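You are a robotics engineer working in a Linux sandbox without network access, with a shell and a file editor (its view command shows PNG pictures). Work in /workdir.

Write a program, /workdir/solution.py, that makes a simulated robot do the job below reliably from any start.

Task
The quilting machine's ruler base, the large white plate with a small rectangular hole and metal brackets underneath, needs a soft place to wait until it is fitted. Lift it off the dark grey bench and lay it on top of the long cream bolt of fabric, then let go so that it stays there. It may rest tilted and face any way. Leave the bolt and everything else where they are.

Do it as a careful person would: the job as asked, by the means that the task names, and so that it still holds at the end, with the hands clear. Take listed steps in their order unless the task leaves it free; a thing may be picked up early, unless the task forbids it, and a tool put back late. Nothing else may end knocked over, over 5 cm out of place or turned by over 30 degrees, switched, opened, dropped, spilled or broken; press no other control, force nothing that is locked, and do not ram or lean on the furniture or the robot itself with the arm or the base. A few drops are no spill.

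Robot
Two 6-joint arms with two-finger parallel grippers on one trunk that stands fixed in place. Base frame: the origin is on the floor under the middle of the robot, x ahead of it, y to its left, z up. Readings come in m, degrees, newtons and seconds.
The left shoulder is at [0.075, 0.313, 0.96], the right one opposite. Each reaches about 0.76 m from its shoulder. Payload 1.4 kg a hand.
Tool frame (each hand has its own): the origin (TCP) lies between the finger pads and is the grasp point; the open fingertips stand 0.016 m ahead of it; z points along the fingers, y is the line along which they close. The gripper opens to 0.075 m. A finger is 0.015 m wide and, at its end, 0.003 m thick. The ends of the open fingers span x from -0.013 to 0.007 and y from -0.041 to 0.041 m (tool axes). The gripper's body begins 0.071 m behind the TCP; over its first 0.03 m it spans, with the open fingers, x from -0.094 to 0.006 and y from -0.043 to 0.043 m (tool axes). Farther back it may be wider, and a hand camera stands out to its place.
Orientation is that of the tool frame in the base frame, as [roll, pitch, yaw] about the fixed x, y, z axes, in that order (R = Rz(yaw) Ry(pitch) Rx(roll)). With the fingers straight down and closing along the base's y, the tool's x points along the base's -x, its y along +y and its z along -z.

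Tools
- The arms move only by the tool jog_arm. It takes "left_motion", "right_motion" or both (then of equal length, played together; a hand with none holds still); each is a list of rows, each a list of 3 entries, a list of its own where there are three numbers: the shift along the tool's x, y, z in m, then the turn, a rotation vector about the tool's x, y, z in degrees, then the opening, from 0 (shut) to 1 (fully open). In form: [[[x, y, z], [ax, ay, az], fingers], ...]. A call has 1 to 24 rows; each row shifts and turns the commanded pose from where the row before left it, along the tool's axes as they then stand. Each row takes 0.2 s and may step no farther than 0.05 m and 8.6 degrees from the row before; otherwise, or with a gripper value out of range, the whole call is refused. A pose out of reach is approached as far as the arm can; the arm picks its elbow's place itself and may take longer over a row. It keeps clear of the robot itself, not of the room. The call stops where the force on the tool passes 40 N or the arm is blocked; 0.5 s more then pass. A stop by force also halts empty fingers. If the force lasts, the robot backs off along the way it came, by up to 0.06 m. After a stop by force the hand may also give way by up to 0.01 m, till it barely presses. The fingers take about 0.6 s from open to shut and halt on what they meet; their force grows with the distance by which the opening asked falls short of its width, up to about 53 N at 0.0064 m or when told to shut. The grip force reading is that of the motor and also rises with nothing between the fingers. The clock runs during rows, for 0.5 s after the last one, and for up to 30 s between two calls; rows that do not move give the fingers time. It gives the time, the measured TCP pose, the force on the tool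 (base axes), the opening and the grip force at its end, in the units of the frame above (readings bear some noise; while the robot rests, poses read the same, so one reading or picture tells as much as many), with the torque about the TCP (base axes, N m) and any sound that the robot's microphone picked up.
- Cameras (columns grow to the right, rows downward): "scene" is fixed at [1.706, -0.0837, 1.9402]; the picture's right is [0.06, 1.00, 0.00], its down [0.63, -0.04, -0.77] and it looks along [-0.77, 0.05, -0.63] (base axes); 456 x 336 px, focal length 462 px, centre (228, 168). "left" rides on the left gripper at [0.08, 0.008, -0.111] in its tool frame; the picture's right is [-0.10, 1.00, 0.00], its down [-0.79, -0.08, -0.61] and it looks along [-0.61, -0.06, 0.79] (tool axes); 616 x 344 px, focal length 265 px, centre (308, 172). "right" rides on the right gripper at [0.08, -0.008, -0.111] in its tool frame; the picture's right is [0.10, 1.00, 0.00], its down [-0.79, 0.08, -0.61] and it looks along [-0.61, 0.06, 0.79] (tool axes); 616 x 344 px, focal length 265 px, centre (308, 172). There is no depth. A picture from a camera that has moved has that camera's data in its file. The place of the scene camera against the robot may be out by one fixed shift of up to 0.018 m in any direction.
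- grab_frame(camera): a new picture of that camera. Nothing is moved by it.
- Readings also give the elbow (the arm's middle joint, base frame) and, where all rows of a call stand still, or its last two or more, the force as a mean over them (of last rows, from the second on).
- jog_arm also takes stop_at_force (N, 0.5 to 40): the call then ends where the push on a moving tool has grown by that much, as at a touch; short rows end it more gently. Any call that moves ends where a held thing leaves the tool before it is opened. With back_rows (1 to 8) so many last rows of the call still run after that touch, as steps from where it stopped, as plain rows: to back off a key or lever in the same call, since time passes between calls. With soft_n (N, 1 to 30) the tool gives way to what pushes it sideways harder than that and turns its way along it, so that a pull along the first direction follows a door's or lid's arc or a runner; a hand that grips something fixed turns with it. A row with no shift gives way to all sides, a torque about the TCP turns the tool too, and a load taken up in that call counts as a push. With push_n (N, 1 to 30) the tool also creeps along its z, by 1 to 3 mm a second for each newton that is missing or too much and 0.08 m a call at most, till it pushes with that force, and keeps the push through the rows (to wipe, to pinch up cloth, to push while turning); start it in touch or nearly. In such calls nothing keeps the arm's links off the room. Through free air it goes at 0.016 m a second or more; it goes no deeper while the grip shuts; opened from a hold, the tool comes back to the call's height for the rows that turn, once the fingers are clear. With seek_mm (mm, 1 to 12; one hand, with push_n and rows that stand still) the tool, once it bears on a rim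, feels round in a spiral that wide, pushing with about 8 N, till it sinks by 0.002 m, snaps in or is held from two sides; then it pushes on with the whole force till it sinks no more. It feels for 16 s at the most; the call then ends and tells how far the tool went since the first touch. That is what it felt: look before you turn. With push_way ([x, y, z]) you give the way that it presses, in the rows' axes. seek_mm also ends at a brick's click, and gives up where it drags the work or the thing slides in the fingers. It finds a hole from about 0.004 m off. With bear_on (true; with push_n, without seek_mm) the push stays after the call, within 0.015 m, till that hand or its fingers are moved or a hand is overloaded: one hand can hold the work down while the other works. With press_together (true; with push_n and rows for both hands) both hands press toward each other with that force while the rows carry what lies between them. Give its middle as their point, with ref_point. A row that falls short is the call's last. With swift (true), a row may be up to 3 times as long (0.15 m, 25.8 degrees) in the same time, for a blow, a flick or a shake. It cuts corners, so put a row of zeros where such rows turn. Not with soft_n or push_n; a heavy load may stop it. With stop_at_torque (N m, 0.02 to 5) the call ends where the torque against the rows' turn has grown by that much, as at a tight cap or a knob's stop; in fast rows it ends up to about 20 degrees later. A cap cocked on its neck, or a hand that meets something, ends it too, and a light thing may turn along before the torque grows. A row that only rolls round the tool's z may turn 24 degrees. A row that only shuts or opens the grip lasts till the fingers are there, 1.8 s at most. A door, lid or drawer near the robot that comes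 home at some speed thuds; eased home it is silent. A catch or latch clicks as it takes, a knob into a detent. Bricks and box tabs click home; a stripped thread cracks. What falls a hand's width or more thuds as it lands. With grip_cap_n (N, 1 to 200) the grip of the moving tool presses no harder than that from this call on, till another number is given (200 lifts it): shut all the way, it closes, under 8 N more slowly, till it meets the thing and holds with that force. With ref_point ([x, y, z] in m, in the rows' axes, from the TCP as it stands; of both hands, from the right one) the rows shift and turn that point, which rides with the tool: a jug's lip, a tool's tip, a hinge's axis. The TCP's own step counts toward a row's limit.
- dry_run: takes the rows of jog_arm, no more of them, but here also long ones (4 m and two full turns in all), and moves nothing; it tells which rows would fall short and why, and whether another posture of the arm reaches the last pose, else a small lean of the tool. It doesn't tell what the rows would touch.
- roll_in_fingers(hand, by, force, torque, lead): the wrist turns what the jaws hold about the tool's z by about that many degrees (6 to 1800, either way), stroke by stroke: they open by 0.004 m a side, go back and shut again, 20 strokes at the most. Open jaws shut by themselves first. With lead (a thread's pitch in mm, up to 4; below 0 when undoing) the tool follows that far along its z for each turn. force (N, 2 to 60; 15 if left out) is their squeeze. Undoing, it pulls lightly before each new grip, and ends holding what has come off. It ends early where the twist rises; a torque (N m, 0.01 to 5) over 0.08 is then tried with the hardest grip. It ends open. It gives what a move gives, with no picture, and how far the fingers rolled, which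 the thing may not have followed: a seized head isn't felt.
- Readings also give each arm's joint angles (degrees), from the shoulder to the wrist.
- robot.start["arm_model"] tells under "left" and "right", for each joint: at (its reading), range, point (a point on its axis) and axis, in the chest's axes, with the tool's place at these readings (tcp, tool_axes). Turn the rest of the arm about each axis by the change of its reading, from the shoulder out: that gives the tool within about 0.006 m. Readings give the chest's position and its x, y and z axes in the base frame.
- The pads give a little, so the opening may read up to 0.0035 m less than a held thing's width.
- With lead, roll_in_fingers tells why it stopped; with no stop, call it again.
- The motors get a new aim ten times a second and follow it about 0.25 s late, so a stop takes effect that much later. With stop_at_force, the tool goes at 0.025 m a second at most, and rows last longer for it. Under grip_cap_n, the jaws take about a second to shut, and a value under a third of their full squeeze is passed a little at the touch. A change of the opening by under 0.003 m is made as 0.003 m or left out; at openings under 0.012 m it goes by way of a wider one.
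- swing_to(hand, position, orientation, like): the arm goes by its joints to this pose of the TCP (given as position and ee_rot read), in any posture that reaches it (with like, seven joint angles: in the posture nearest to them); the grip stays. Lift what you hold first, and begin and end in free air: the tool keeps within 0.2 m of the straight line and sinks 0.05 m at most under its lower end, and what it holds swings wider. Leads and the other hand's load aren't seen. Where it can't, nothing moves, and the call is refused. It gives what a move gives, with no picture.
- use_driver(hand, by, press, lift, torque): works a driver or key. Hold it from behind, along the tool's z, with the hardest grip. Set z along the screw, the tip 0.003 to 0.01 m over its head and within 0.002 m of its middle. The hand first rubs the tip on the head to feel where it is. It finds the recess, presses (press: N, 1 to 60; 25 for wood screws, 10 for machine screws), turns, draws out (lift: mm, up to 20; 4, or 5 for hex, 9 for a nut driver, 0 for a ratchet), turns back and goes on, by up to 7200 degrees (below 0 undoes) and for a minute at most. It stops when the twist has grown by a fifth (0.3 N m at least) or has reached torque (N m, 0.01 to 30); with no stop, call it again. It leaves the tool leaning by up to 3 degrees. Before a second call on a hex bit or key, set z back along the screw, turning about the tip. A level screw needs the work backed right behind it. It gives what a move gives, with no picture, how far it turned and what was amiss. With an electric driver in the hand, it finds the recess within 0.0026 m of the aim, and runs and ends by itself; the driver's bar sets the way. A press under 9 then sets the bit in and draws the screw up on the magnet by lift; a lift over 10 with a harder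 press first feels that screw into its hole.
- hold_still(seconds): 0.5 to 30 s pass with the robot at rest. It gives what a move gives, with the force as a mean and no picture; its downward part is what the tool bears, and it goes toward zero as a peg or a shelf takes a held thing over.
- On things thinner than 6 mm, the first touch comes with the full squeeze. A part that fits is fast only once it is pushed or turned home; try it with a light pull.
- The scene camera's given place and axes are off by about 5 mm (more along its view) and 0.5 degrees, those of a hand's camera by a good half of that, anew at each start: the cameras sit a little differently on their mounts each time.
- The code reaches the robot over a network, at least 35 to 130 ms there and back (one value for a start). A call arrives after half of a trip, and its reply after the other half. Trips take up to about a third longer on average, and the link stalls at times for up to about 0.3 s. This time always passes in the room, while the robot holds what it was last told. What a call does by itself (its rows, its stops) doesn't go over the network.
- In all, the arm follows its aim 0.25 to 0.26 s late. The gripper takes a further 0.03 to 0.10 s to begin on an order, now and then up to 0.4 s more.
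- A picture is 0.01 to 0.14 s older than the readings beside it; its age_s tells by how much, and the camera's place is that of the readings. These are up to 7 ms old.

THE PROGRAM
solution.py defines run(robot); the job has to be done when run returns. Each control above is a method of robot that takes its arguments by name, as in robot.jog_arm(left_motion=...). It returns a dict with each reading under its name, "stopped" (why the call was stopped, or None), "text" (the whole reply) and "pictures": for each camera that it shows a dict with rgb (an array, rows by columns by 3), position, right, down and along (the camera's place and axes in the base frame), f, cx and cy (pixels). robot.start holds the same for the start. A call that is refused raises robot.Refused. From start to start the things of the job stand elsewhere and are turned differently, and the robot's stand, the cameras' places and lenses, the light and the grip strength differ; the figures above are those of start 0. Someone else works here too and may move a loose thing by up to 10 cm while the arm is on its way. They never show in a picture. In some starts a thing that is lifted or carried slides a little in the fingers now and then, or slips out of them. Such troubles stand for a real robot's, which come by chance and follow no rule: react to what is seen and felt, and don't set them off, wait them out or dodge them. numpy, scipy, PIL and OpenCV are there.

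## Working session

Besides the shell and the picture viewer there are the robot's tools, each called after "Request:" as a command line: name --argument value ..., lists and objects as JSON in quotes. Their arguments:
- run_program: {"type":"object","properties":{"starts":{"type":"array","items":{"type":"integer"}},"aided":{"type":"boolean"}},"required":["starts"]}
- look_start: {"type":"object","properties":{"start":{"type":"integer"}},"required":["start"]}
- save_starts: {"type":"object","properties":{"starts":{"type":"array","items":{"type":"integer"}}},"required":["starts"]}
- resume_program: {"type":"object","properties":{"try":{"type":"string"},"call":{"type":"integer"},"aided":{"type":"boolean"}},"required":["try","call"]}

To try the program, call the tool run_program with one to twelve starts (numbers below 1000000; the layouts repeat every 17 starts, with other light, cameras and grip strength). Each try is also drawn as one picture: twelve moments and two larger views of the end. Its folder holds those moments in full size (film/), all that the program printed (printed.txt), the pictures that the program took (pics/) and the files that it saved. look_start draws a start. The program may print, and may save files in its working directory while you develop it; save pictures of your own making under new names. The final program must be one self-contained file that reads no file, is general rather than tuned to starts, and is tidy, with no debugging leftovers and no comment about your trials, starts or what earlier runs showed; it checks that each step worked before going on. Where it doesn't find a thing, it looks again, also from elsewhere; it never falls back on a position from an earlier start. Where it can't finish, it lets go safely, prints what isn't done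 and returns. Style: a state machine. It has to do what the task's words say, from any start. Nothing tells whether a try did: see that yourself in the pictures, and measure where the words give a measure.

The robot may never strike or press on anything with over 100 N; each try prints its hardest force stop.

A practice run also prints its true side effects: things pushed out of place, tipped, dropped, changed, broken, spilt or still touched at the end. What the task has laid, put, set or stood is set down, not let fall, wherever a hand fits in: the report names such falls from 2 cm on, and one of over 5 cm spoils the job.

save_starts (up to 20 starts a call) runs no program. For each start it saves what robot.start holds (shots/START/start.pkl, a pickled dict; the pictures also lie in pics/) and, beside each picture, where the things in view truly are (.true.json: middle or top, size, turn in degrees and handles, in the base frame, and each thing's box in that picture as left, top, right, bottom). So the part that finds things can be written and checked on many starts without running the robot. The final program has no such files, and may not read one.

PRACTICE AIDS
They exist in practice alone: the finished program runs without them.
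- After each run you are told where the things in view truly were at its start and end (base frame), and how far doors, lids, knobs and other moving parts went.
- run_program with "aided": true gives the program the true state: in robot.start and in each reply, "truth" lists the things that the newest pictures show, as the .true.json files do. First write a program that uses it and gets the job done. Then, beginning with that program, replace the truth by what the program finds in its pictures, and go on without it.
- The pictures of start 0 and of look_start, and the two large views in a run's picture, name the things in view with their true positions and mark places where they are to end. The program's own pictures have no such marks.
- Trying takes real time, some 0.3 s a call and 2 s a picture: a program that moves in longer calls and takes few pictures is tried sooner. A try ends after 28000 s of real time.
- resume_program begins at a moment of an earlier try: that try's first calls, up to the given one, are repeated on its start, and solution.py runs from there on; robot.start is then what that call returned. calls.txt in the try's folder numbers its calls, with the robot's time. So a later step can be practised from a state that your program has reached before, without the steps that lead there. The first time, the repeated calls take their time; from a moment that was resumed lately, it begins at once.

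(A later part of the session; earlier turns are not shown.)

```bash
cd /workdir && cat dev/build.sh && sh dev/build.sh final && wc solution.py && sed -n 1,330p solution.py
```

```text
#!/bin/sh
cd /workdir
cat dev/p1_geom.py dev/p2_plan.py dev/p3_see.py dev/p4_run.py > solution.py
[ "$1" = final ] || cat dev/debug.py >> solution.py
python3 -c "import ast;ast.parse(open('solution.py').read())"
 1316  7556 60752 solution.py
"""Lift the ruler base off the bench and lay it on the bolt of fabric.

The plate stands tilted on its low edge and on the clamp rod under its middle.
One hand takes it by the rim, carries it low and sets it down in the same
attitude, sloping along the bolt, so that rod and low edge both lie on cloth.
"""
import contextlib
import copy
import itertools
from collections import namedtuple

import cv2
import numpy as np
from scipy.spatial.transform import Rotation

# The things (m, degrees). Plate frame: origin in the middle of the top face,
# x along the long side, y toward the edge that stands high, z out of the top.
BENCH_Z = 0.945
BENCH_FRONT = 0.395
BOLT_HALF = np.array([0.28, 0.095])
BOLT_HEIGHT = 0.045
BOLT_TOP = BENCH_Z + BOLT_HEIGHT
PLATE_HALF = np.array([0.175, 0.1425])
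PLATE_THICK = 0.008
PLATE_ROUND = 0.015
HOLE_HALF = np.array([0.032, 0.025])
PLATE_WEIGHT = 10.0
REST_TILT = 25.2
REST_HEIGHT = 0.0675
MASS_CENTRE = np.array([0.0, 0.005, -0.01])
BRACKET_MID, BRACKET_HALF = np.array([-0.005, 0.03, -0.045]), np.array([0.06, 0.058, 0.04])
ROD_ENDS = np.array([[-0.055, 0.03, -0.086], [0.05, 0.03, -0.086]])
LOW_EDGE_ENDS = np.array([[-0.16, -0.1425, -0.008], [0.16, -0.1425, -0.008]])

# The arms. Joint vectors leave out the third, fixed joint of the readings.
HANDS = ("left", "right")
SIDE = {"left": 1.0, "right": -1.0}
JOINT_LOW = np.array([-148.0, -88.0, 14.0, -88.0, 2.0, -118.0])
JOINT_HIGH = np.array([173.0, 118.0, 175.0, 88.0, 178.0, 118.0])
STIFFNESS = np.array([80.0, 80.0, 80.0, 11.0, 11.0, 11.0])
UPPER_ARM, FOREARM, WRIST_LINK = 0.264, np.array([0.245, 0.0, 0.06]), 0.074
WRIST_TO_TCP = np.array([0.044, 0.0, 0.1663])
FLANGE_TO_TOOL = np.array([[0.0, 0.0, 1.0], [0.0, 1.0, 0.0], [-1.0, 0.0, 0.0]])
FULL_WIDTH = 0.075


# ---------------------------------------------------------------- geometry

def turn(axis, degrees):
    """Rotation matrices about axis 0, 1 or 2, for one angle or an array of them."""
    a = np.radians(np.asarray(degrees, float))
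    i, j = (axis + 1) % 3, (axis + 2) % 3
    R = np.zeros(a.shape + (3, 3))
    R[..., axis, axis] = 1.0
    R[..., i, i] = R[..., j, j] = np.cos(a)
    R[..., j, i], R[..., i, j] = np.sin(a), -np.sin(a)
    return R


def pose(R, p):
    R, p = np.asarray(R, float), np.asarray(p, float)
    T = np.zeros(np.broadcast_shapes(R.shape[:-2], p.shape[:-1]) + (4, 4))
    T[..., :3, :3], T[..., :3, 3], T[..., 3, 3] = R, p, 1.0
    return T


def shift(x, y, z):
    return pose(np.eye(3), np.stack(np.broadcast_arrays(x, y, z), -1))


def inverse(T):
    Rt = np.swapaxes(T[..., :3, :3], -1, -2)
    return pose(Rt, -(Rt @ T[..., :3, 3:])[..., 0])


def carry_points(T, points):
    return points @ np.swapaxes(T[..., :3, :3], -1, -2) + T[..., None, :3, 3]


def nudged(T, step):
    """T moved by step[:3] and turned about its own origin by step[3:] (base axes, radians)."""
    return pose(Rotation.from_rotvec(step[..., 3:]).as_matrix() @ T[:3, :3], T[:3, 3] + step[..., :3])


def difference(T, T0):
    """The step that nudges T0 into T."""
    return np.r_[T[:3, 3] - T0[:3, 3], Rotation.from_matrix(T[:3, :3] @ T0[:3, :3].T).as_rotvec()]


def apart(T, T0):
    """Distance (m) and angle (degrees) between two poses."""
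    d = difference(T, T0)
    return np.linalg.norm(d[:3]), np.degrees(np.linalg.norm(d[3:]))


def grid(*axes):
    """Every combination of the values, one flat array for each axis."""
    return [a.ravel() for a in np.meshgrid(*axes)]


def wrap(degrees):
    return (degrees + 180.0) % 360.0 - 180.0


def heading(T):
    return np.degrees(np.arctan2(T[..., 1, 0], T[..., 0, 0]))


def tilt(T):
    return np.degrees(np.arccos(np.clip(T[..., 2, 2], -1, 1)))


def box_gap(points, half):
    """Signed distance of points from a box about the origin."""
    d = np.abs(points) - half
    return np.linalg.norm(np.maximum(d, 0), axis=-1) + np.minimum(d.max(-1), 0)


def segment_gap(points, a, b):
    t = np.clip(((points - a) * (b - a)).sum(-1) / ((b - a) ** 2).sum(-1), 0, 1)
    return np.linalg.norm(points - a - t[..., None] * (b - a), axis=-1)


def rim_gap(xy):
    """Signed distance from the plate's outline, in its plane."""
    return box_gap(xy, PLATE_HALF - PLATE_ROUND) - PLATE_ROUND


def resting(x, y, yaw, surface):
    """Pose of the plate as it stands on a level surface."""
    return pose(turn(2, yaw) @ turn(0, REST_TILT), np.stack(np.broadcast_arrays(x, y, surface + REST_HEIGHT), -1))


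def plate_hull():
    """Points on the plate's underside and on the bracket that may touch something."""
    xs, ys = np.linspace(-1, 1, 7) * (PLATE_HALF[0] - 0.004), np.linspace(-1, 1, 6) * (PLATE_HALF[1] - 0.002)
    under = [[x, y, -PLATE_THICK] for x in xs for y in ys]
    tabs = [[x, 0.085, -0.062] for x in (-0.04, 0.04)]
    return np.vstack([under, tabs, ROD_ENDS, ROD_ENDS.mean(0)])


PLATE_HULL = plate_hull()


# -------------------------------------------------------------- kinematics

def arm_base(hand):
    return np.array([0.06, 0.3 * SIDE[hand], 0.96])


def forward(hand, q):
    """Tool pose, and a point on and the axis of each joint, for joint vectors q."""
    q, s = np.asarray(q, float), SIDE[hand]
    R1 = turn(2, -s * q[..., 0])
    R2 = R1 @ turn(1, q[..., 1])
    R3 = R2 @ turn(1, q[..., 2] - 90)
    R4 = R3 @ turn(1, q[..., 3])
    R5 = R4 @ turn(2, s * (q[..., 4] - 90))
    R = R5 @ turn(0, -s * q[..., 5]) @ FLANGE_TO_TOOL
    shoulder = arm_base(hand) + 0.02 * R1[..., 0]
    elbow = shoulder + UPPER_ARM * R2[..., 2]
    bend = elbow + R3 @ FOREARM
    wrist = bend + WRIST_LINK * R4[..., 0]
    points = np.stack([shoulder - 0.02 * R1[..., 0], shoulder, elbow, bend, wrist, wrist], -2)
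    axes = np.stack([-s * R1[..., 2], R1[..., 1], R1[..., 1], R1[..., 1], s * R4[..., 2], -s * R5[..., 0]], -2)
    return pose(R, wrist + R @ WRIST_TO_TCP), points, axes


def joints_for(hand, T):
    """Joint vectors that give the tool poses T; nan where a pose is too far."""
    s, R = SIDE[hand], T[..., :3, :3]
    w = T[..., :3, 3] - R @ WRIST_TO_TCP - arm_base(hand)
    azimuth = np.degrees(np.arctan2(w[..., 1], w[..., 0]))
    M = turn(2, -azimuth) @ R @ FLANGE_TO_TOOL.T
    pitch = np.arctan2(-M[..., 2, 0], M[..., 0, 0])
    r = np.hypot(w[..., 0], w[..., 1]) - 0.02 - WRIST_LINK * np.cos(pitch)
    z = w[..., 2] + WRIST_LINK * np.sin(pitch)
    d, fore = np.hypot(r, z), np.linalg.norm(FOREARM)
    with np.errstate(invalid="ignore"):
        shoulder = np.arctan2(r, z) - np.arccos((d * d + UPPER_ARM ** 2 - fore ** 2) / (2 * d * UPPER_ARM))
        elbow = np.arccos((d * d - UPPER_ARM ** 2 - fore ** 2) / (2 * fore * UPPER_ARM))
    elbow = elbow + np.arctan2(FOREARM[2], FOREARM[0])
    return np.stack([-s * azimuth, np.degrees(shoulder), np.degrees(elbow),
                     wrap(np.degrees(pitch - shoulder - elbow) + 90),
                     90 + s * np.degrees(np.arcsin(np.clip(M[..., 1, 0], -1, 1))),
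                     -s * np.degrees(np.arctan2(-M[..., 1, 2], M[..., 1, 1]))], -1)


def wrist_reach(q):
    """How far the wrist is in front of the arm's upright axis. Close to that axis a jog loses its way."""
    pitches = np.radians(np.cumsum(q[..., 1:4], -1))
    return 0.02 + np.sin(pitches) @ [UPPER_ARM, FOREARM[0], WRIST_LINK] - FOREARM[2] * np.cos(pitches[..., 1])


def joint_room(q):
    """Degrees to the nearest joint limit; very negative where there is no solution."""
    return np.nan_to_num(np.minimum(q - JOINT_LOW, JOINT_HIGH - q).min(-1), nan=-90.0)


def sag(hand, q, grip):
    """Degrees by which the soft joints give under the plate; grip is the tool's pose on the plate."""
    T, points, axes = forward(hand, q)
    centre = carry_points(T @ inverse(grip), MASS_CENTRE[None])
    torque = (np.cross(centre - points, [0, 0, -PLATE_WEIGHT]) * axes).sum(-1)
    return np.degrees(torque / STIFFNESS)


# Balls (x, y, z, radius in the tool frame) that cover a hand behind its fingers.
HAND_BALLS = np.array(
    [[x, y, -0.086, 0.018] for x in (-0.078, -0.044, -0.01) for y in (-0.03, 0.03)]
    + [[-0.044, 0, z, 0.038] for z in (-0.125, -0.165)]
    + [[0.035, 0, -0.12, 0.018], [0.085, 0, -0.115, 0.026]])


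def finger_balls(width):
    side = [[-0.003, 0.002, 0.012, 0.005], [-0.01, 0.005, -0.02, 0.01], [-0.025, 0.012, -0.055, 0.016]]
    return np.array([[x, s * (width / 2 + y), z, r] for x, y, z, r in side for s in (-1, 1)])


def arm_balls(hand, q, width):
    """Centres and radii of balls that cover fingers (the first six), hand, wrist and forearm."""
    T, points, axes = forward(hand, q)
    balls = np.vstack([finger_balls(width), HAND_BALLS])
    elbow, bend, wrist = points[..., 2, :], points[..., 3, :], points[..., 4, :]
    links = [wrist + 0.055 * SIDE[hand] * axes[..., 4, :], bend] + [elbow + t * (bend - elbow) for t in (0, 0.33, 0.66)]
    centres = np.concatenate([carry_points(T, balls[:, :3]), np.stack(links, -2)], -2)
    return centres, np.r_[balls[:, 3], 0.035, 0.045, 0.045, 0.035, 0.035]


def whole_arm(hand, q):
    """The balls of an arm with open fingers, closed up along the forearm and down to the shoulder."""
    centres, radii = arm_balls(hand, q, FULL_WIDTH)
    shoulder, elbow, bend = np.moveaxis(forward(hand, q)[1][..., 1:4, :], -2, 0)
    more = [elbow + t * (end - elbow) for end in (shoulder, bend) for t in (0.17, 0.33, 0.5, 0.67, 0.83)]
    return np.concatenate([centres, np.stack(more, -2)], -2), np.r_[radii, [0.04] * len(more)]


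def balls_gap(centres, radii, others, other_radii):
    """Least distance between each set of balls and one other set."""
    squares = (centres ** 2).sum(-1)[..., None] + (others ** 2).sum(-1) - 2 * centres @ others.T
    return (np.sqrt(np.maximum(squares, 0)) - radii[:, None] - other_radii).min((-1, -2))


def bolt_gap(points, bolt):
    local = carry_points(inverse(bolt), points) - [0, 0, BOLT_HEIGHT / 2]
    return box_gap(local, np.r_[BOLT_HALF, BOLT_HEIGHT / 2])


def plate_gap(points, plate):
    local = carry_points(inverse(plate), points)
    sheet = np.hypot(np.maximum(rim_gap(local[..., :2]), 0), local[..., 2] + PLATE_THICK / 2) - PLATE_THICK / 2
    return np.minimum(sheet, box_gap(local - BRACKET_MID, BRACKET_HALF))


def trunk_gap(points):
    """Distance from the trunk's beam and post, and from the arms' feet."""
    gaps = [box_gap(points - [0.04, 0, 0.87], [0.1, 0.42, 0.05]),
            np.hypot(points[..., 0], points[..., 1]) - 0.035]
    gaps += [segment_gap(points, arm_base(h) - [0, 0, 0.05], arm_base(h)) - 0.055 for h in HANDS]
    return np.min(gaps, 0)


def room_gap(hand, q, bolt, width):
    """Least distance of the arm from the bench, the bolt, the trunk and its own upper arm."""
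    centres, radii = arm_balls(hand, q, width)
    gap = np.minimum(centres[..., 2] - BENCH_Z, trunk_gap(centres))
    if bolt is not None:
        gap = np.minimum(gap, bolt_gap(centres, bolt))
    points = forward(hand, q)[1]
    own = segment_gap(centres[..., :-3, :], points[..., 1:2, :], points[..., 2:3, :]) - 0.04 - radii[:-3]
    return np.nan_to_num(np.minimum((gap - radii).min(-1), own.min(-1)), nan=-1.0)


# ---------------------------------------------------------------- planning

OPEN_WIDTH = 0.06
BACK_OFF = 0.10
LOOK_HEIGHT = 0.11
CARRY_CLEARANCE = 0.035
RELAY_COST = 0.8
PAD_CORNERS = np.array([[0.006, 0, 0.016], [-0.013, 0, 0.016], [0.004, 0, -0.03], [-0.022, 0, -0.03]])

Plan = namedtuple("Plan", "cost hand grip goal on_bolt")


def cover(grip):
    """How far the finger pads lie within the plate's rim; negative where a part of them is off it."""
    return -rim_gap(carry_points(grip, PAD_CORNERS)[..., :2]).max(-1)


def make_grips():
    """Tool poses on the plate: fingers flat on its faces, pushed in deep, aimed near its centre of mass."""
    grips, costs = [], []
    reach = np.arange(0.24, 0.06, -0.002)
    for direction, aside, up in itertools.product(range(-180, 180, 5), (-0.024, -0.012, 0, 0.012, 0.024), (1, -1)):
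        z = turn(2, direction)[:, 0]
        y = np.array([0.0, 0.0, up])
        x = np.cross(y, z)
        middle = np.r_[MASS_CENTRE[:2], -PLATE_THICK / 2] + (aside + 0.008) * x
        T = pose(np.stack([x, y, z], 1), middle - reach[:, None] * z)
        body = rim_gap(carry_points(T, HAND_BALLS[:, :3])[..., :2]) - HAND_BALLS[:, 3]
        pads = carry_points(T, PAD_CORNERS)[..., :2]
        free = (body.min(1) > 0.012) & (box_gap(pads - BRACKET_MID[:2], BRACKET_HALF[:2]).min(1) > 0.018)
        deepest = np.argmin(free) - 1
        if deepest >= 0 and cover(T[deepest]) > 0.002:
            grips.append(T[deepest])
            costs.append(8 * reach[deepest] + 15 * abs(aside) + 60 * max(0.014 - cover(T[deepest]), 0))
    return np.array(grips), np.array(costs) - min(costs)


GRIPS, GRIP_COSTS = make_grips()


def shortfall(value, wanted, least):
    """0 where value is as wanted, 2 where it is the least that will do, infinite below that."""
    return np.where(value < least, np.inf, 2 * (np.maximum(wanted - value, 0) / (wanted - least)) ** 2.5)


def posture_cost(hand, T, bolt, grip=None):
    """How badly the arm fits at the tool poses T; with a grip, as it bears the plate there."""
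    q = joints_for(hand, T)
    room, cost = joint_room(q), np.full(q.shape[:-1], np.inf)
    ok = room > 1
    if ok.any():
        q, room = q[ok], room[ok]
        gap = room_gap(hand, q, bolt, OPEN_WIDTH if grip is None else PLATE_THICK)
        straight = q[..., 2] - JOINT_LOW[2]
        if grip is not None:
            grip = np.broadcast_to(grip, T.shape)[ok]
            room = np.minimum(room, joint_room(q - sag(hand, q, grip)))
```

```bash
cd /workdir && sed -n 330,760p solution.py
```

```text
            room = np.minimum(room, joint_room(q - sag(hand, q, grip)))
            gap = np.minimum(gap, trunk_gap(carry_points(T[ok] @ inverse(grip), PLATE_HULL)).min(-1) - 0.02)
        cost[ok] = shortfall(room, 15, 1) + shortfall(straight, 46, 10) + shortfall(gap, 0.04, 0.003)
    return cost


def lookout(T, plate):
    """Where the hand stands to look at the plate before it takes it at T."""
    return pose(np.eye(3), LOOK_HEIGHT * plate[..., :3, 2]) @ T @ shift(0, 0, -BACK_OFF)


def bolt_goals(bolt):
    """Poses of the plate over the bolt's axis, with a cost for lying askew or far from the middle."""
    end, skew, along = grid((0, 180), np.arange(-50, 51, 5), np.arange(-0.16, 0.161, 0.02))
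    rod_along, foot_along = along - 0.063, along + 0.126 / np.cos(np.radians(np.minimum(np.abs(skew), 40)))
    fits = (rod_along > -BOLT_HALF[0] + 0.075) & (foot_along < BOLT_HALF[0] - 0.03)
    frame = bolt @ pose(turn(2, end), np.zeros(3))
    goals = frame @ resting(along, 0.0, 90 - skew, BOLT_HEIGHT)
    return goals[fits], (1.5 * (np.abs(skew) / 45) ** 3 + (along / 0.12) ** 2)[fits]


def bench_goals(plate, bolt):
    """Poses of the plate on the free bench between where it is and the bolt."""
    x, y, yaw = grid(np.arange(0.46, 0.72, 0.04), np.arange(-0.2, 0.3, 0.04), np.arange(-90, 91, 15))
    goals = resting(x, y, yaw, BENCH_Z)
    hull = carry_points(goals, PLATE_HULL)
    feet = np.where(hull[..., 2] < BENCH_Z + 0.01, hull[..., 0], np.inf).min(-1)
    between = (y > bolt[1, 3]) & (y < max(plate[1, 3], 0.2))
    return goals[between & (bolt_gap(hull, bolt).min(-1) > 0.03) & (feet > BENCH_FRONT + 0.02)]


def carry_path(hand, start, goal, count):
    """Plate poses from start to goal that sweep round the arm's base."""
    t = np.linspace(0, 1, count)
    base = arm_base(hand)
    a, b = start[:3, 3] - base, goal[:3, 3] - base
    azimuth = np.degrees([np.arctan2(a[1], a[0]), np.arctan2(b[1], b[0])])
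    first, last = (inverse(pose(turn(2, z), base)) @ T for z, T in zip(azimuth, (start, goal)))
    spin = wrap(heading(last) - heading(first))
    lean = difference(last, pose(turn(2, spin), np.zeros(3)) @ first)[3:]
    R = turn(2, (t - 1) * spin) @ Rotation.from_rotvec(t[:, None] * lean).as_matrix() @ turn(2, spin) @ first[:3, :3]
    local = pose(R, first[:3, 3] + t[:, None] * (last[:3, 3] - first[:3, 3]))
    return pose(turn(2, azimuth[0] + t * (azimuth[1] - azimuth[0])), base) @ local


def aloft(plate):
    """The plate's pose raised or lowered to just clear the top of the bolt."""
    lowest = carry_points(plate, PLATE_HULL)[..., 2].min(-1)
    return shift(0, 0, BOLT_TOP + CARRY_CLEARANCE - lowest) @ plate


def pick_costs(hand, plate, bolt, grips):
    T = plate @ grips
    return np.max([posture_cost(hand, T, bolt), posture_cost(hand, T @ shift(0, 0, -BACK_OFF), bolt),
                   posture_cost(hand, lookout(T, plate), bolt), posture_cost(hand, aloft(plate) @ grips, bolt, grips)], 0)


def place_costs(hand, goals, bolt, grips):
    T = goals @ grips
    return np.max([posture_cost(hand, T, bolt), posture_cost(hand, T @ shift(0, 0, -BACK_OFF), bolt),
                   posture_cost(hand, aloft(goals) @ grips, bolt, grips)], 0)


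def best_move(hand, plate, bolt, grips, grip_costs, goals, goal_costs, on_bolt):
    """The cheapest pair of grip and goal between which the hand can carry the plate, or None."""
    if len(grips) == 0 or len(goals) == 0:
        return None
    costs = grip_costs[:, None] + goal_costs + place_costs(hand, goals[None], bolt, grips[:, None])
    best, least = None, np.inf
    for i, j in zip(*np.unravel_index(np.argsort(costs, axis=None)[:80], costs.shape)):
        if costs[i, j] >= least:
            break
        path = carry_path(hand, aloft(plate), aloft(goals[j]), 14)[1:]
        cost = float(costs[i, j] + posture_cost(hand, path @ grips[i], bolt, grips[i]).max())
        if cost < least:
            best, least = Plan(cost, hand, grips[i], goals[j], on_bolt), cost
    return best


def usable_grips(plate, bolt, tried):
    """For each hand, the grips with which it can lift the plate, and their costs. Those tried before cost more."""
    costs = {hand: GRIP_COSTS + pick_costs(hand, plate, bolt, GRIPS) for hand in HANDS}
    for plan in tried:
        costs[plan.hand] += 0.25 * (np.abs(GRIPS - plan.grip).sum((1, 2)) < 0.35)
    return {hand: (GRIPS[np.isfinite(c)], c[np.isfinite(c)]) for hand, c in costs.items() if np.isfinite(c).any()}


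def relay_goals(plate, bolt):
    """Places on the bench from which a hand, with a new grip, can reach the bolt, and their costs."""
    finals, final_costs = bolt_goals(bolt)
    goals = bench_goals(plate, bolt)
    onward = np.full(len(goals), np.inf)
    for hand in HANDS:
        costs = GRIP_COSTS + (final_costs + place_costs(hand, finals[None], bolt, GRIPS[:, None])).min(1)
        ok = np.isfinite(costs)
        picks = costs[ok] + pick_costs(hand, goals[:, None], bolt, GRIPS[ok][None])
        onward = np.minimum(onward, picks.min(1, initial=np.inf))
    return goals[np.isfinite(onward)], onward[np.isfinite(onward)]


def cheapest(plans):
    return min(filter(None, plans), key=lambda plan: plan.cost, default=None)


def make_plan(plate, bolt, tried):
    """The best move onto the bolt or, where that is much harder, to a better place on the bench. Or None."""
    choices = usable_grips(plate, bolt, tried)
    direct = cheapest(best_move(hand, plate, bolt, *choices[hand], *bolt_goals(bolt), True) for hand in choices)
    if not choices or direct and direct.cost < 3 * RELAY_COST:
        return direct
    goals, costs = relay_goals(plate, bolt)
    relays = [best_move(hand, plate, bolt, *choices[hand], goals, costs + RELAY_COST, False) for hand in choices]
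    return cheapest([direct, *relays])


def revise_plan(plan, grip, plate, bolt):
    """The plan for the grip as it now is, with a goal near the old one if that will do. Or None."""
    def stay_near(goals, costs, on_bolt):
        costs = costs + np.minimum(np.abs((goals - plan.goal) * [3, 3, 3, 20]).sum((1, 2)), 3.0) / (1 + 2 * on_bolt)
        return best_move(plan.hand, plate, bolt, grip[None], np.zeros(1), goals, costs, on_bolt)

    if plan.on_bolt:
        revised = stay_near(*bolt_goals(bolt), True) or stay_near(*relay_goals(plate, bolt), False)
        if revised:
            return revised
    return stay_near(bench_goals(plate, bolt), 0.0, False)


def coming_postures(plan, plate):
    """Joint vectors that the working arm will pass, or be told in order to bear the plate."""
    carrying = joints_for(plan.hand, carry_path(plan.hand, aloft(plate), aloft(plan.goal), 4) @ plan.grip)
    ends = np.array([lookout(plate @ plan.grip, plate), plan.goal @ plan.grip @ shift(0, 0, -BACK_OFF)])
    q = np.vstack([carrying, carrying - 1.3 * sag(plan.hand, carrying, plan.grip), joints_for(plan.hand, ends)])
    return q[np.isfinite(q).all(1)]


def levelled(plate):
    """The plate as it would stand on the bench where it is."""
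    return resting(*plate[:2, 3], heading(plate), BENCH_Z)


def same_way_round(plate, last):
    """The outline is the same after half a turn. Unless the plate stands as it does at rest, the lesser turn holds."""
    if plate[:3, 0] @ last[:3, 0] < 0 and apart(plate, levelled(plate))[1] > 4:
        return plate @ pose(turn(2, 180), np.zeros(3))
    return plate


def straight_down(plate, bolt):
    """Where the plate meets the bench or the bolt when it is lowered in its resting attitude."""
    plate = levelled(plate)
    hull = carry_points(plate, PLATE_HULL)
    over_bolt = box_gap(carry_points(inverse(bolt), hull)[:, :2], BOLT_HALF) < 0
    return shift(0, 0, -(hull[:, 2] - np.where(over_bolt, BOLT_TOP, BENCH_Z)).min()) @ plate


def footing(plate, bolt):
    """How far the plate's centre of mass lies within the parts of rod and low edge that the bolt's flat top bears."""
    points = np.vstack([MASS_CENTRE, np.linspace(*ROD_ENDS, 15), np.linspace(*LOW_EDGE_ENDS, 33)])
    points = carry_points(inverse(bolt) @ levelled(plate), points)[:, :2].astype(np.float32)
    feet = points[1:][box_gap(points[1:], BOLT_HALF - 0.018) < 0]
    return cv2.pointPolygonTest(cv2.convexHull(feet), points[0].tolist(), True) if len(feet) > 2 else -1.0


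def lies_on_bolt(plate, bolt):
    """Whether the bolt alone bears the plate: its middle is over the cloth and all of it is off the bench."""
    middle = carry_points(inverse(bolt) @ plate, MASS_CENTRE[None])[0]
    lowest = carry_points(plate, PLATE_HULL)[:, 2].min()
    return box_gap(middle[:2], BOLT_HALF) < -0.01 and BENCH_Z + 0.015 < lowest < BOLT_TOP + 0.02


def travel_gaps(hand, q, plate, bolt, other_arm):
    """Least distance of the empty arm from all that is known. Low flight over the bench counts as near."""
    centres, radii = arm_balls(hand, q, FULL_WIDTH)
    clutter = box_gap(centres - [0.75, 0, BENCH_Z], np.array([0.39, 1.0, 0.13])) - radii
    gaps = [room_gap(hand, q, bolt, FULL_WIDTH), np.maximum(clutter.min(-1), 0.03),
            balls_gap(centres, radii, *other_arm) - 0.03, wrist_reach(q) - 0.04]
    if plate is not None:
        gaps.append((plate_gap(centres, plate) - radii).min(-1))
    return np.min(gaps, 0)


def route(start, goal, gaps, rng):
    """Corners of a way through joint space that keeps gaps(q) wide, or None."""
    least = min(gaps(start), gaps(goal), 0.025) - 0.005
    best = np.linspace(start, goal, 4)
    t = np.linspace(0, 1, 14, endpoint=False)[:, None]
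    for spread in (30, 30, 15, 8):
        corners = np.repeat(best[None], 80, 0)
        noise = rng.normal(size=(80, 2, 6)) * np.linspace(0, spread, 80)[:, None, None]
        corners[:, 1:3] = np.clip(corners[:, 1:3] + noise, JOINT_LOW + 4, JOINT_HIGH - 4)
        legs = np.diff(corners, axis=1)
        gap = gaps(corners[:, :-1, None] + t * legs[:, :, None])
        nearness = (np.maximum(0.07 - gap, 0) / 0.03) ** 2
        cost = (np.linalg.norm(legs, axis=-1) * (1 + 2 * nearness.mean(-1))).sum(-1)
        k = np.argmin(cost + 1e5 * np.maximum(least - gap.min((1, 2)), 0))
        best, narrowest = corners[k], gap[k].min()
    return best if narrowest >= least else None


def high_postures(hand, rng):
    """Many joint vectors that hold the hand high up on its own side, and the tool's poses there."""
    q = rng.uniform([-80, -50, 35, 0, 14, -106], [50, 45, 135, 80, 166, 106], (100000, 6))
    T = forward(hand, q)[0]
    x, y, z = (T[:, :3, 3] * [1, SIDE[hand], 1]).T
    ok = (x > 0.15) & (y > 0.15) & (y < 0.68) & (z > 1.22) & (T[:, 2, 2] < 0) & (wrist_reach(q) > 0.1)
    return q[ok], T[ok]


# -------------------------------------------------------------- perception

def slack(*values):
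    """How far a pose may be off: x, y, z in m and the three turns in degrees."""
    return np.r_[values[:3], np.radians(values[3:])]


FREE = slack(0.05, 0.05, 0.05, 15, 15, 15)
FIXED = slack(0.002, 0.002, 0.002, 0.2, 0.2, 0.2)
ON_BENCH = slack(0.05, 0.05, 0.001, 0.3, 0.3, 15)
NEW_SCENE_CAMERA = slack(0.001, 0.001, 0.015, 0.3, 0.3, 0.1)
MOVED_HAND = slack(0.015, 0.015, 0.01, 4, 4, 4)
LIGHT = np.log(105.0) / 0.3

Thing = namedtuple("Thing", "shape pose slack")
Fit = namedtuple("Fit", "pose quality doubt")
Match = namedtuple("Match", "points normals places ease in_sight")
NOTHING = Fit(None, 0.0, 1.0)


def rounded_outline(half, radius, spacing):
    """Points round a rounded rectangle about the origin, and the outward normals there."""
    points, normals = [], []
    for k in range(4):
        R = turn(2, 90 * k)
        a, b = half[k % 2], half[1 - k % 2] - radius
        run = np.linspace(-b, b, 2 * int(b / spacing) + 1)
        diagonal = np.array([1.0, 1.0, 0.0]) / np.sqrt(2)
        points += [R @ [a, t, 0] for t in run] + [R @ ([a - radius, b, 0] + radius * diagonal)]
        normals += [R[:, 0]] * len(run) + [R @ diagonal]
    return np.array(points), np.array(normals)


class Shape:
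    """What a thing looks like: an even, light face inside a known outline."""

    def __init__(self, half, radius, level):
        self.rim, self.normals = rounded_outline(half, radius, 0.012)
        self.rim[:, 2] = level
        rim, normals = self.rim[::3], self.normals[::3]
        self.inside = np.vstack([rim - 0.022 * normals, rim[::3] * [0.5, 0.5, 1]])
        self.outside = rim + 0.024 * normals


class PlateShape(Shape):
    def __init__(self):
        super().__init__(PLATE_HALF, PLATE_ROUND, 0.0)
        rim, normals = rounded_outline(HOLE_HALF, 0.01, 0.007)
        straight = np.abs(normals).max(1) > 0.9
        self.rim, self.normals = np.vstack([self.rim, rim[straight]]), np.vstack([self.normals, -normals[straight]])
        self.outside = np.vstack([self.outside, 0.4 * rim[::4]])

    def outline(self, eye):
        """The edge's points as they show from eye (thing's frame), and how vague each is."""
        half_wall = (((eye - self.rim) * self.normals).sum(1) > 0) * PLATE_THICK / 2
        return self.rim - np.outer(half_wall, [0, 0, 1]), half_wall


class BoltShape(Shape):
    ROUND = 0.021

    def __init__(self):
        super().__init__(BOLT_HALF, 0.025, BOLT_HEIGHT * 0.6)

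    def outline(self, eye):
        core = self.rim - self.ROUND * self.normals
        core[:, 2] = BOLT_HEIGHT - self.ROUND
        angle = np.arctan2(eye[2] - core[:, 2], -((eye - core) * self.normals).sum(1))
        shaded = np.clip((angle - np.radians(60)) / np.radians(40), 0, 1)
        angle = np.minimum(angle, np.radians(80))[:, None]
        return core + self.ROUND * (np.sin(angle) * self.normals + np.cos(angle) * [0, 0, 1]), 0.015 * shaded


PLATE, BOLT = PlateShape(), BoltShape()


class View:
    """One picture, the pose of its camera's mount, and how near the known things are that block it."""

    def __init__(self, picture, mount=None):
        axes = np.stack([picture[k] for k in ("right", "down", "along")], 1)
        told = pose(Rotation.from_matrix(axes).as_matrix(), picture["position"])
        self.mount = told if mount is None else mount
        self.on_mount = inverse(self.mount) @ told
        self.slack = FIXED
        self.f, self.centre = picture["f"], np.array([picture["cx"], picture["cy"]]) - 0.5
        self.rgb = cv2.GaussianBlur(np.asarray(picture["rgb"], np.float32), (0, 0), 0.7)
        soft = cv2.GaussianBlur(self.rgb, (0, 0), 0.8) + 8
        self.tone = np.stack([np.log(soft.mean(2)) / 0.3, np.log(soft[..., :2].mean(2) / soft[..., 2]) / 0.08], -1)
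        self.blocked = np.full(self.rgb.shape[:2], np.inf, np.float32)

    @property
    def pose(self):
        return self.mount @ self.on_mount

    def remounted(self, mount):
        view = copy.copy(self)
        view.mount = mount
        return view

    def project(self, points):
        local = carry_points(inverse(self.pose), points)
        depth = np.maximum(local[..., 2], 1e-3)
        return self.centre + self.f * local[..., :2] / depth[..., None], depth

    def pixels(self, uv, depth):
        """Row and column of each point, and whether it is in plain sight."""
        size = np.array(self.blocked.shape[::-1])
        at = np.clip(np.rint(uv), 0, size - 1).astype(int)
        index = at[..., 1], at[..., 0]
        return index, ((uv > 1) & (uv < size - 2)).all(-1) & (depth > 0.03) & (self.blocked[index] > depth)

    def block_balls(self, centres, radii):
        uv, depth = self.project(centres)
        for k in np.argsort(-depth):
            if depth[k] > 0.12:
                cv2.circle(self.blocked, [int(a) for a in uv[k]], int(self.f * radii[k] / depth[k]) + 1,
                           float(depth[k] - radii[k]), -1)

    def block_hull(self, points, margin):
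        uv, depth = self.project(points)
        if (depth > 0.005).any():
            hull = cv2.convexHull(np.clip(uv[depth > 0.005], -5000, 5000).astype(np.int32))
            cv2.fillConvexPoly(self.blocked, hull, 0.0)
            cv2.polylines(self.blocked, [hull], True, 0.0, 2 * margin)

    def behind(self, plate):
        """The same view for things that lie lower than the plate, without what it hides or shades."""
        view = copy.copy(self)
        view.blocked = self.blocked.copy()
        points = carry_points(plate, np.vstack([PLATE.rim, PLATE_HULL]))
        view.block_hull(np.vstack([points, np.minimum(points, [np.inf, np.inf, BOLT_TOP])]), 3)
        return view


def hand_parts(width):
    """Corner points of the two fingers and of the palm, in the tool frame."""
    finger = np.array([[0.007, 0, 0.016], [-0.013, 0, 0.016], [0.007, 0.004, 0.016], [0.007, 0, -0.07],
                       [-0.07, 0, -0.07], [0.007, 0.022, -0.055], [0.007, 0.022, -0.075]]) + [0, width / 2, 0]
    palm = np.array(list(itertools.product((-0.09, 0.008), (-0.047, 0.047), (-0.068, -0.12))))
    return finger, finger * [1, -1, 1], palm


def likeness(tone, reference):
    return 1 / (1 + ((tone - reference) ** 2).sum(-1) ** 2)


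def face_scores(view, shape, poses):
    """How well each pose frames one even, light patch: up to 1, and 0 where nothing can be told."""
    inner, seen = view.pixels(*view.project(carry_points(poses, shape.inside)))
    outer, around = view.pixels(*view.project(carry_points(poses, shape.outside)))
    tone = view.tone[inner]
    light = seen & (tone[..., 0] > LIGHT)
    scores = -0.5 * seen.mean(-1)
    worth = light.sum(-1) > np.maximum(0.5 * seen.sum(-1), 4)
    if worth.any():
        tone, seen, around = tone[worth], seen[worth], around[worth]
        ranked = np.sort(np.where(light[worth][..., None], tone, np.inf), axis=1)
        reference = ranked[np.arange(len(ranked)), light[worth].sum(-1) // 2][:, None]
        within = (seen * (2 * likeness(tone, reference) - 1)).mean(-1)
        beyond = (around * (1 - 3 * likeness(view.tone[outer[0][worth], outer[1][worth]], reference))).mean(-1)
        scores[worth] = 0.6 * within + 0.4 * beyond
    return scores


def match_edges(view, shape, T, length):
    """Finds the thing's edges within length (m) of its outline.

    For each point where there is one: the point (thing's frame), the normal in the picture,
    the edge's place along it and the miss to put up with. Also how many points were in sight.
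    """
    eye = carry_points(inverse(T), view.pose[None, :3, 3])[0]
    local, vague = shape.outline(eye)
    points = carry_points(T, local)
    uv, depth = view.project(points)
    run = view.project(points + 0.002 * np.cross([0, 0, 1], shape.normals) @ T[:3, :3].T)[0] - uv
    run /= np.linalg.norm(run, axis=1, keepdims=True) + 1e-9
    normal = run[:, ::-1] * [-1, 1]
    reach = np.maximum(view.f * (length + vague) / np.maximum(depth, 0.25), 2.0)
    in_sight = view.pixels(uv, depth)[1].sum()
    inner, seen = view.pixels(*view.project(carry_points(T, shape.inside)))
    tone = view.tone[inner]
    tone = tone[seen & (tone[:, 0] > LIGHT)]
    edge_on = eye[2] < 0.2 * np.linalg.norm(eye)
    if edge_on or len(tone) < 4:
        return Match(local[:0], normal[:0], reach[:0], reach[:0], 0 if edge_on else in_sight)

    steps = np.arange(-np.ceil(reach.max()) - 3, np.ceil(reach.max()) + 3.1, 0.5)
    line = uv[:, None] + steps[:, None] * normal[:, None]

    def sample(image, along=0.0):
        at = (line + along * run[:, None]).astype(np.float32)
        return cv2.remap(image, at[..., 0], at[..., 1], cv2.INTER_LINEAR, borderMode=cv2.BORDER_REPLICATE)

    like = likeness(sample(view.tone) * 0.7, np.median(tone, 0) * 0.7)
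    colour = (sample(view.rgb, -1.5) + sample(view.rgb) + sample(view.rgb, 1.5)) / 3
    step = np.linalg.norm(colour[:, 8:-4] - colour[:, 4:-8], axis=-1)
    slant = np.linalg.norm(sample(view.rgb, 1.0) - sample(view.rgb, -1.0), axis=-1)[:, 6:-6]
    open_line = view.pixels(line, depth[:, None])[1]
    off = np.abs(steps[6:-6]) / reach[:, None]
    usable = open_line[:, :-12] & open_line[:, 12:] & (step > 18) & (step > 1.8 * slant) & (off <= 1)
    fall = np.clip(2 * (like[:, :-12] - like[:, 12:]), 0, 1) * like[:, :-12]
    response = usable * fall * np.sqrt(step) * (1 - 0.3 * off)
    best = response.argmax(1)
    rows = np.arange(len(best))
    window = np.clip(best[:, None] + np.arange(-3, 4), 0, step.shape[1] - 1)
    weights = step[rows[:, None], window] ** 4 + 1e-6
    places = (uv * normal).sum(1) + (weights * steps[6:-6][window]).sum(1) / weights.sum(1)
    found = response[rows, best] > 1.0
    return Match(local[found], normal[found], places[found], reach[found], in_sight)


def edge_misses(view, T, match):
    """Misses of a match as shares of their reach, its points, and how each miss grows as its point moves."""
    points = carry_points(T, match.points)
    uv, depth = view.project(points)
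    slope = np.c_[view.f * match.normals, -((uv - view.centre) * match.normals).sum(1)] / (depth * match.ease)[:, None]
    return ((uv * match.normals).sum(1) - match.places) / match.ease, points, slope @ view.pose[:3, :3].T


def adjust(views, things, lengths=(0.04, 0.03, 0.018, 0.01, 0.007)):
    """Fits things and cameras to the pictures, each within its slack. The plate, if there, comes first.
```

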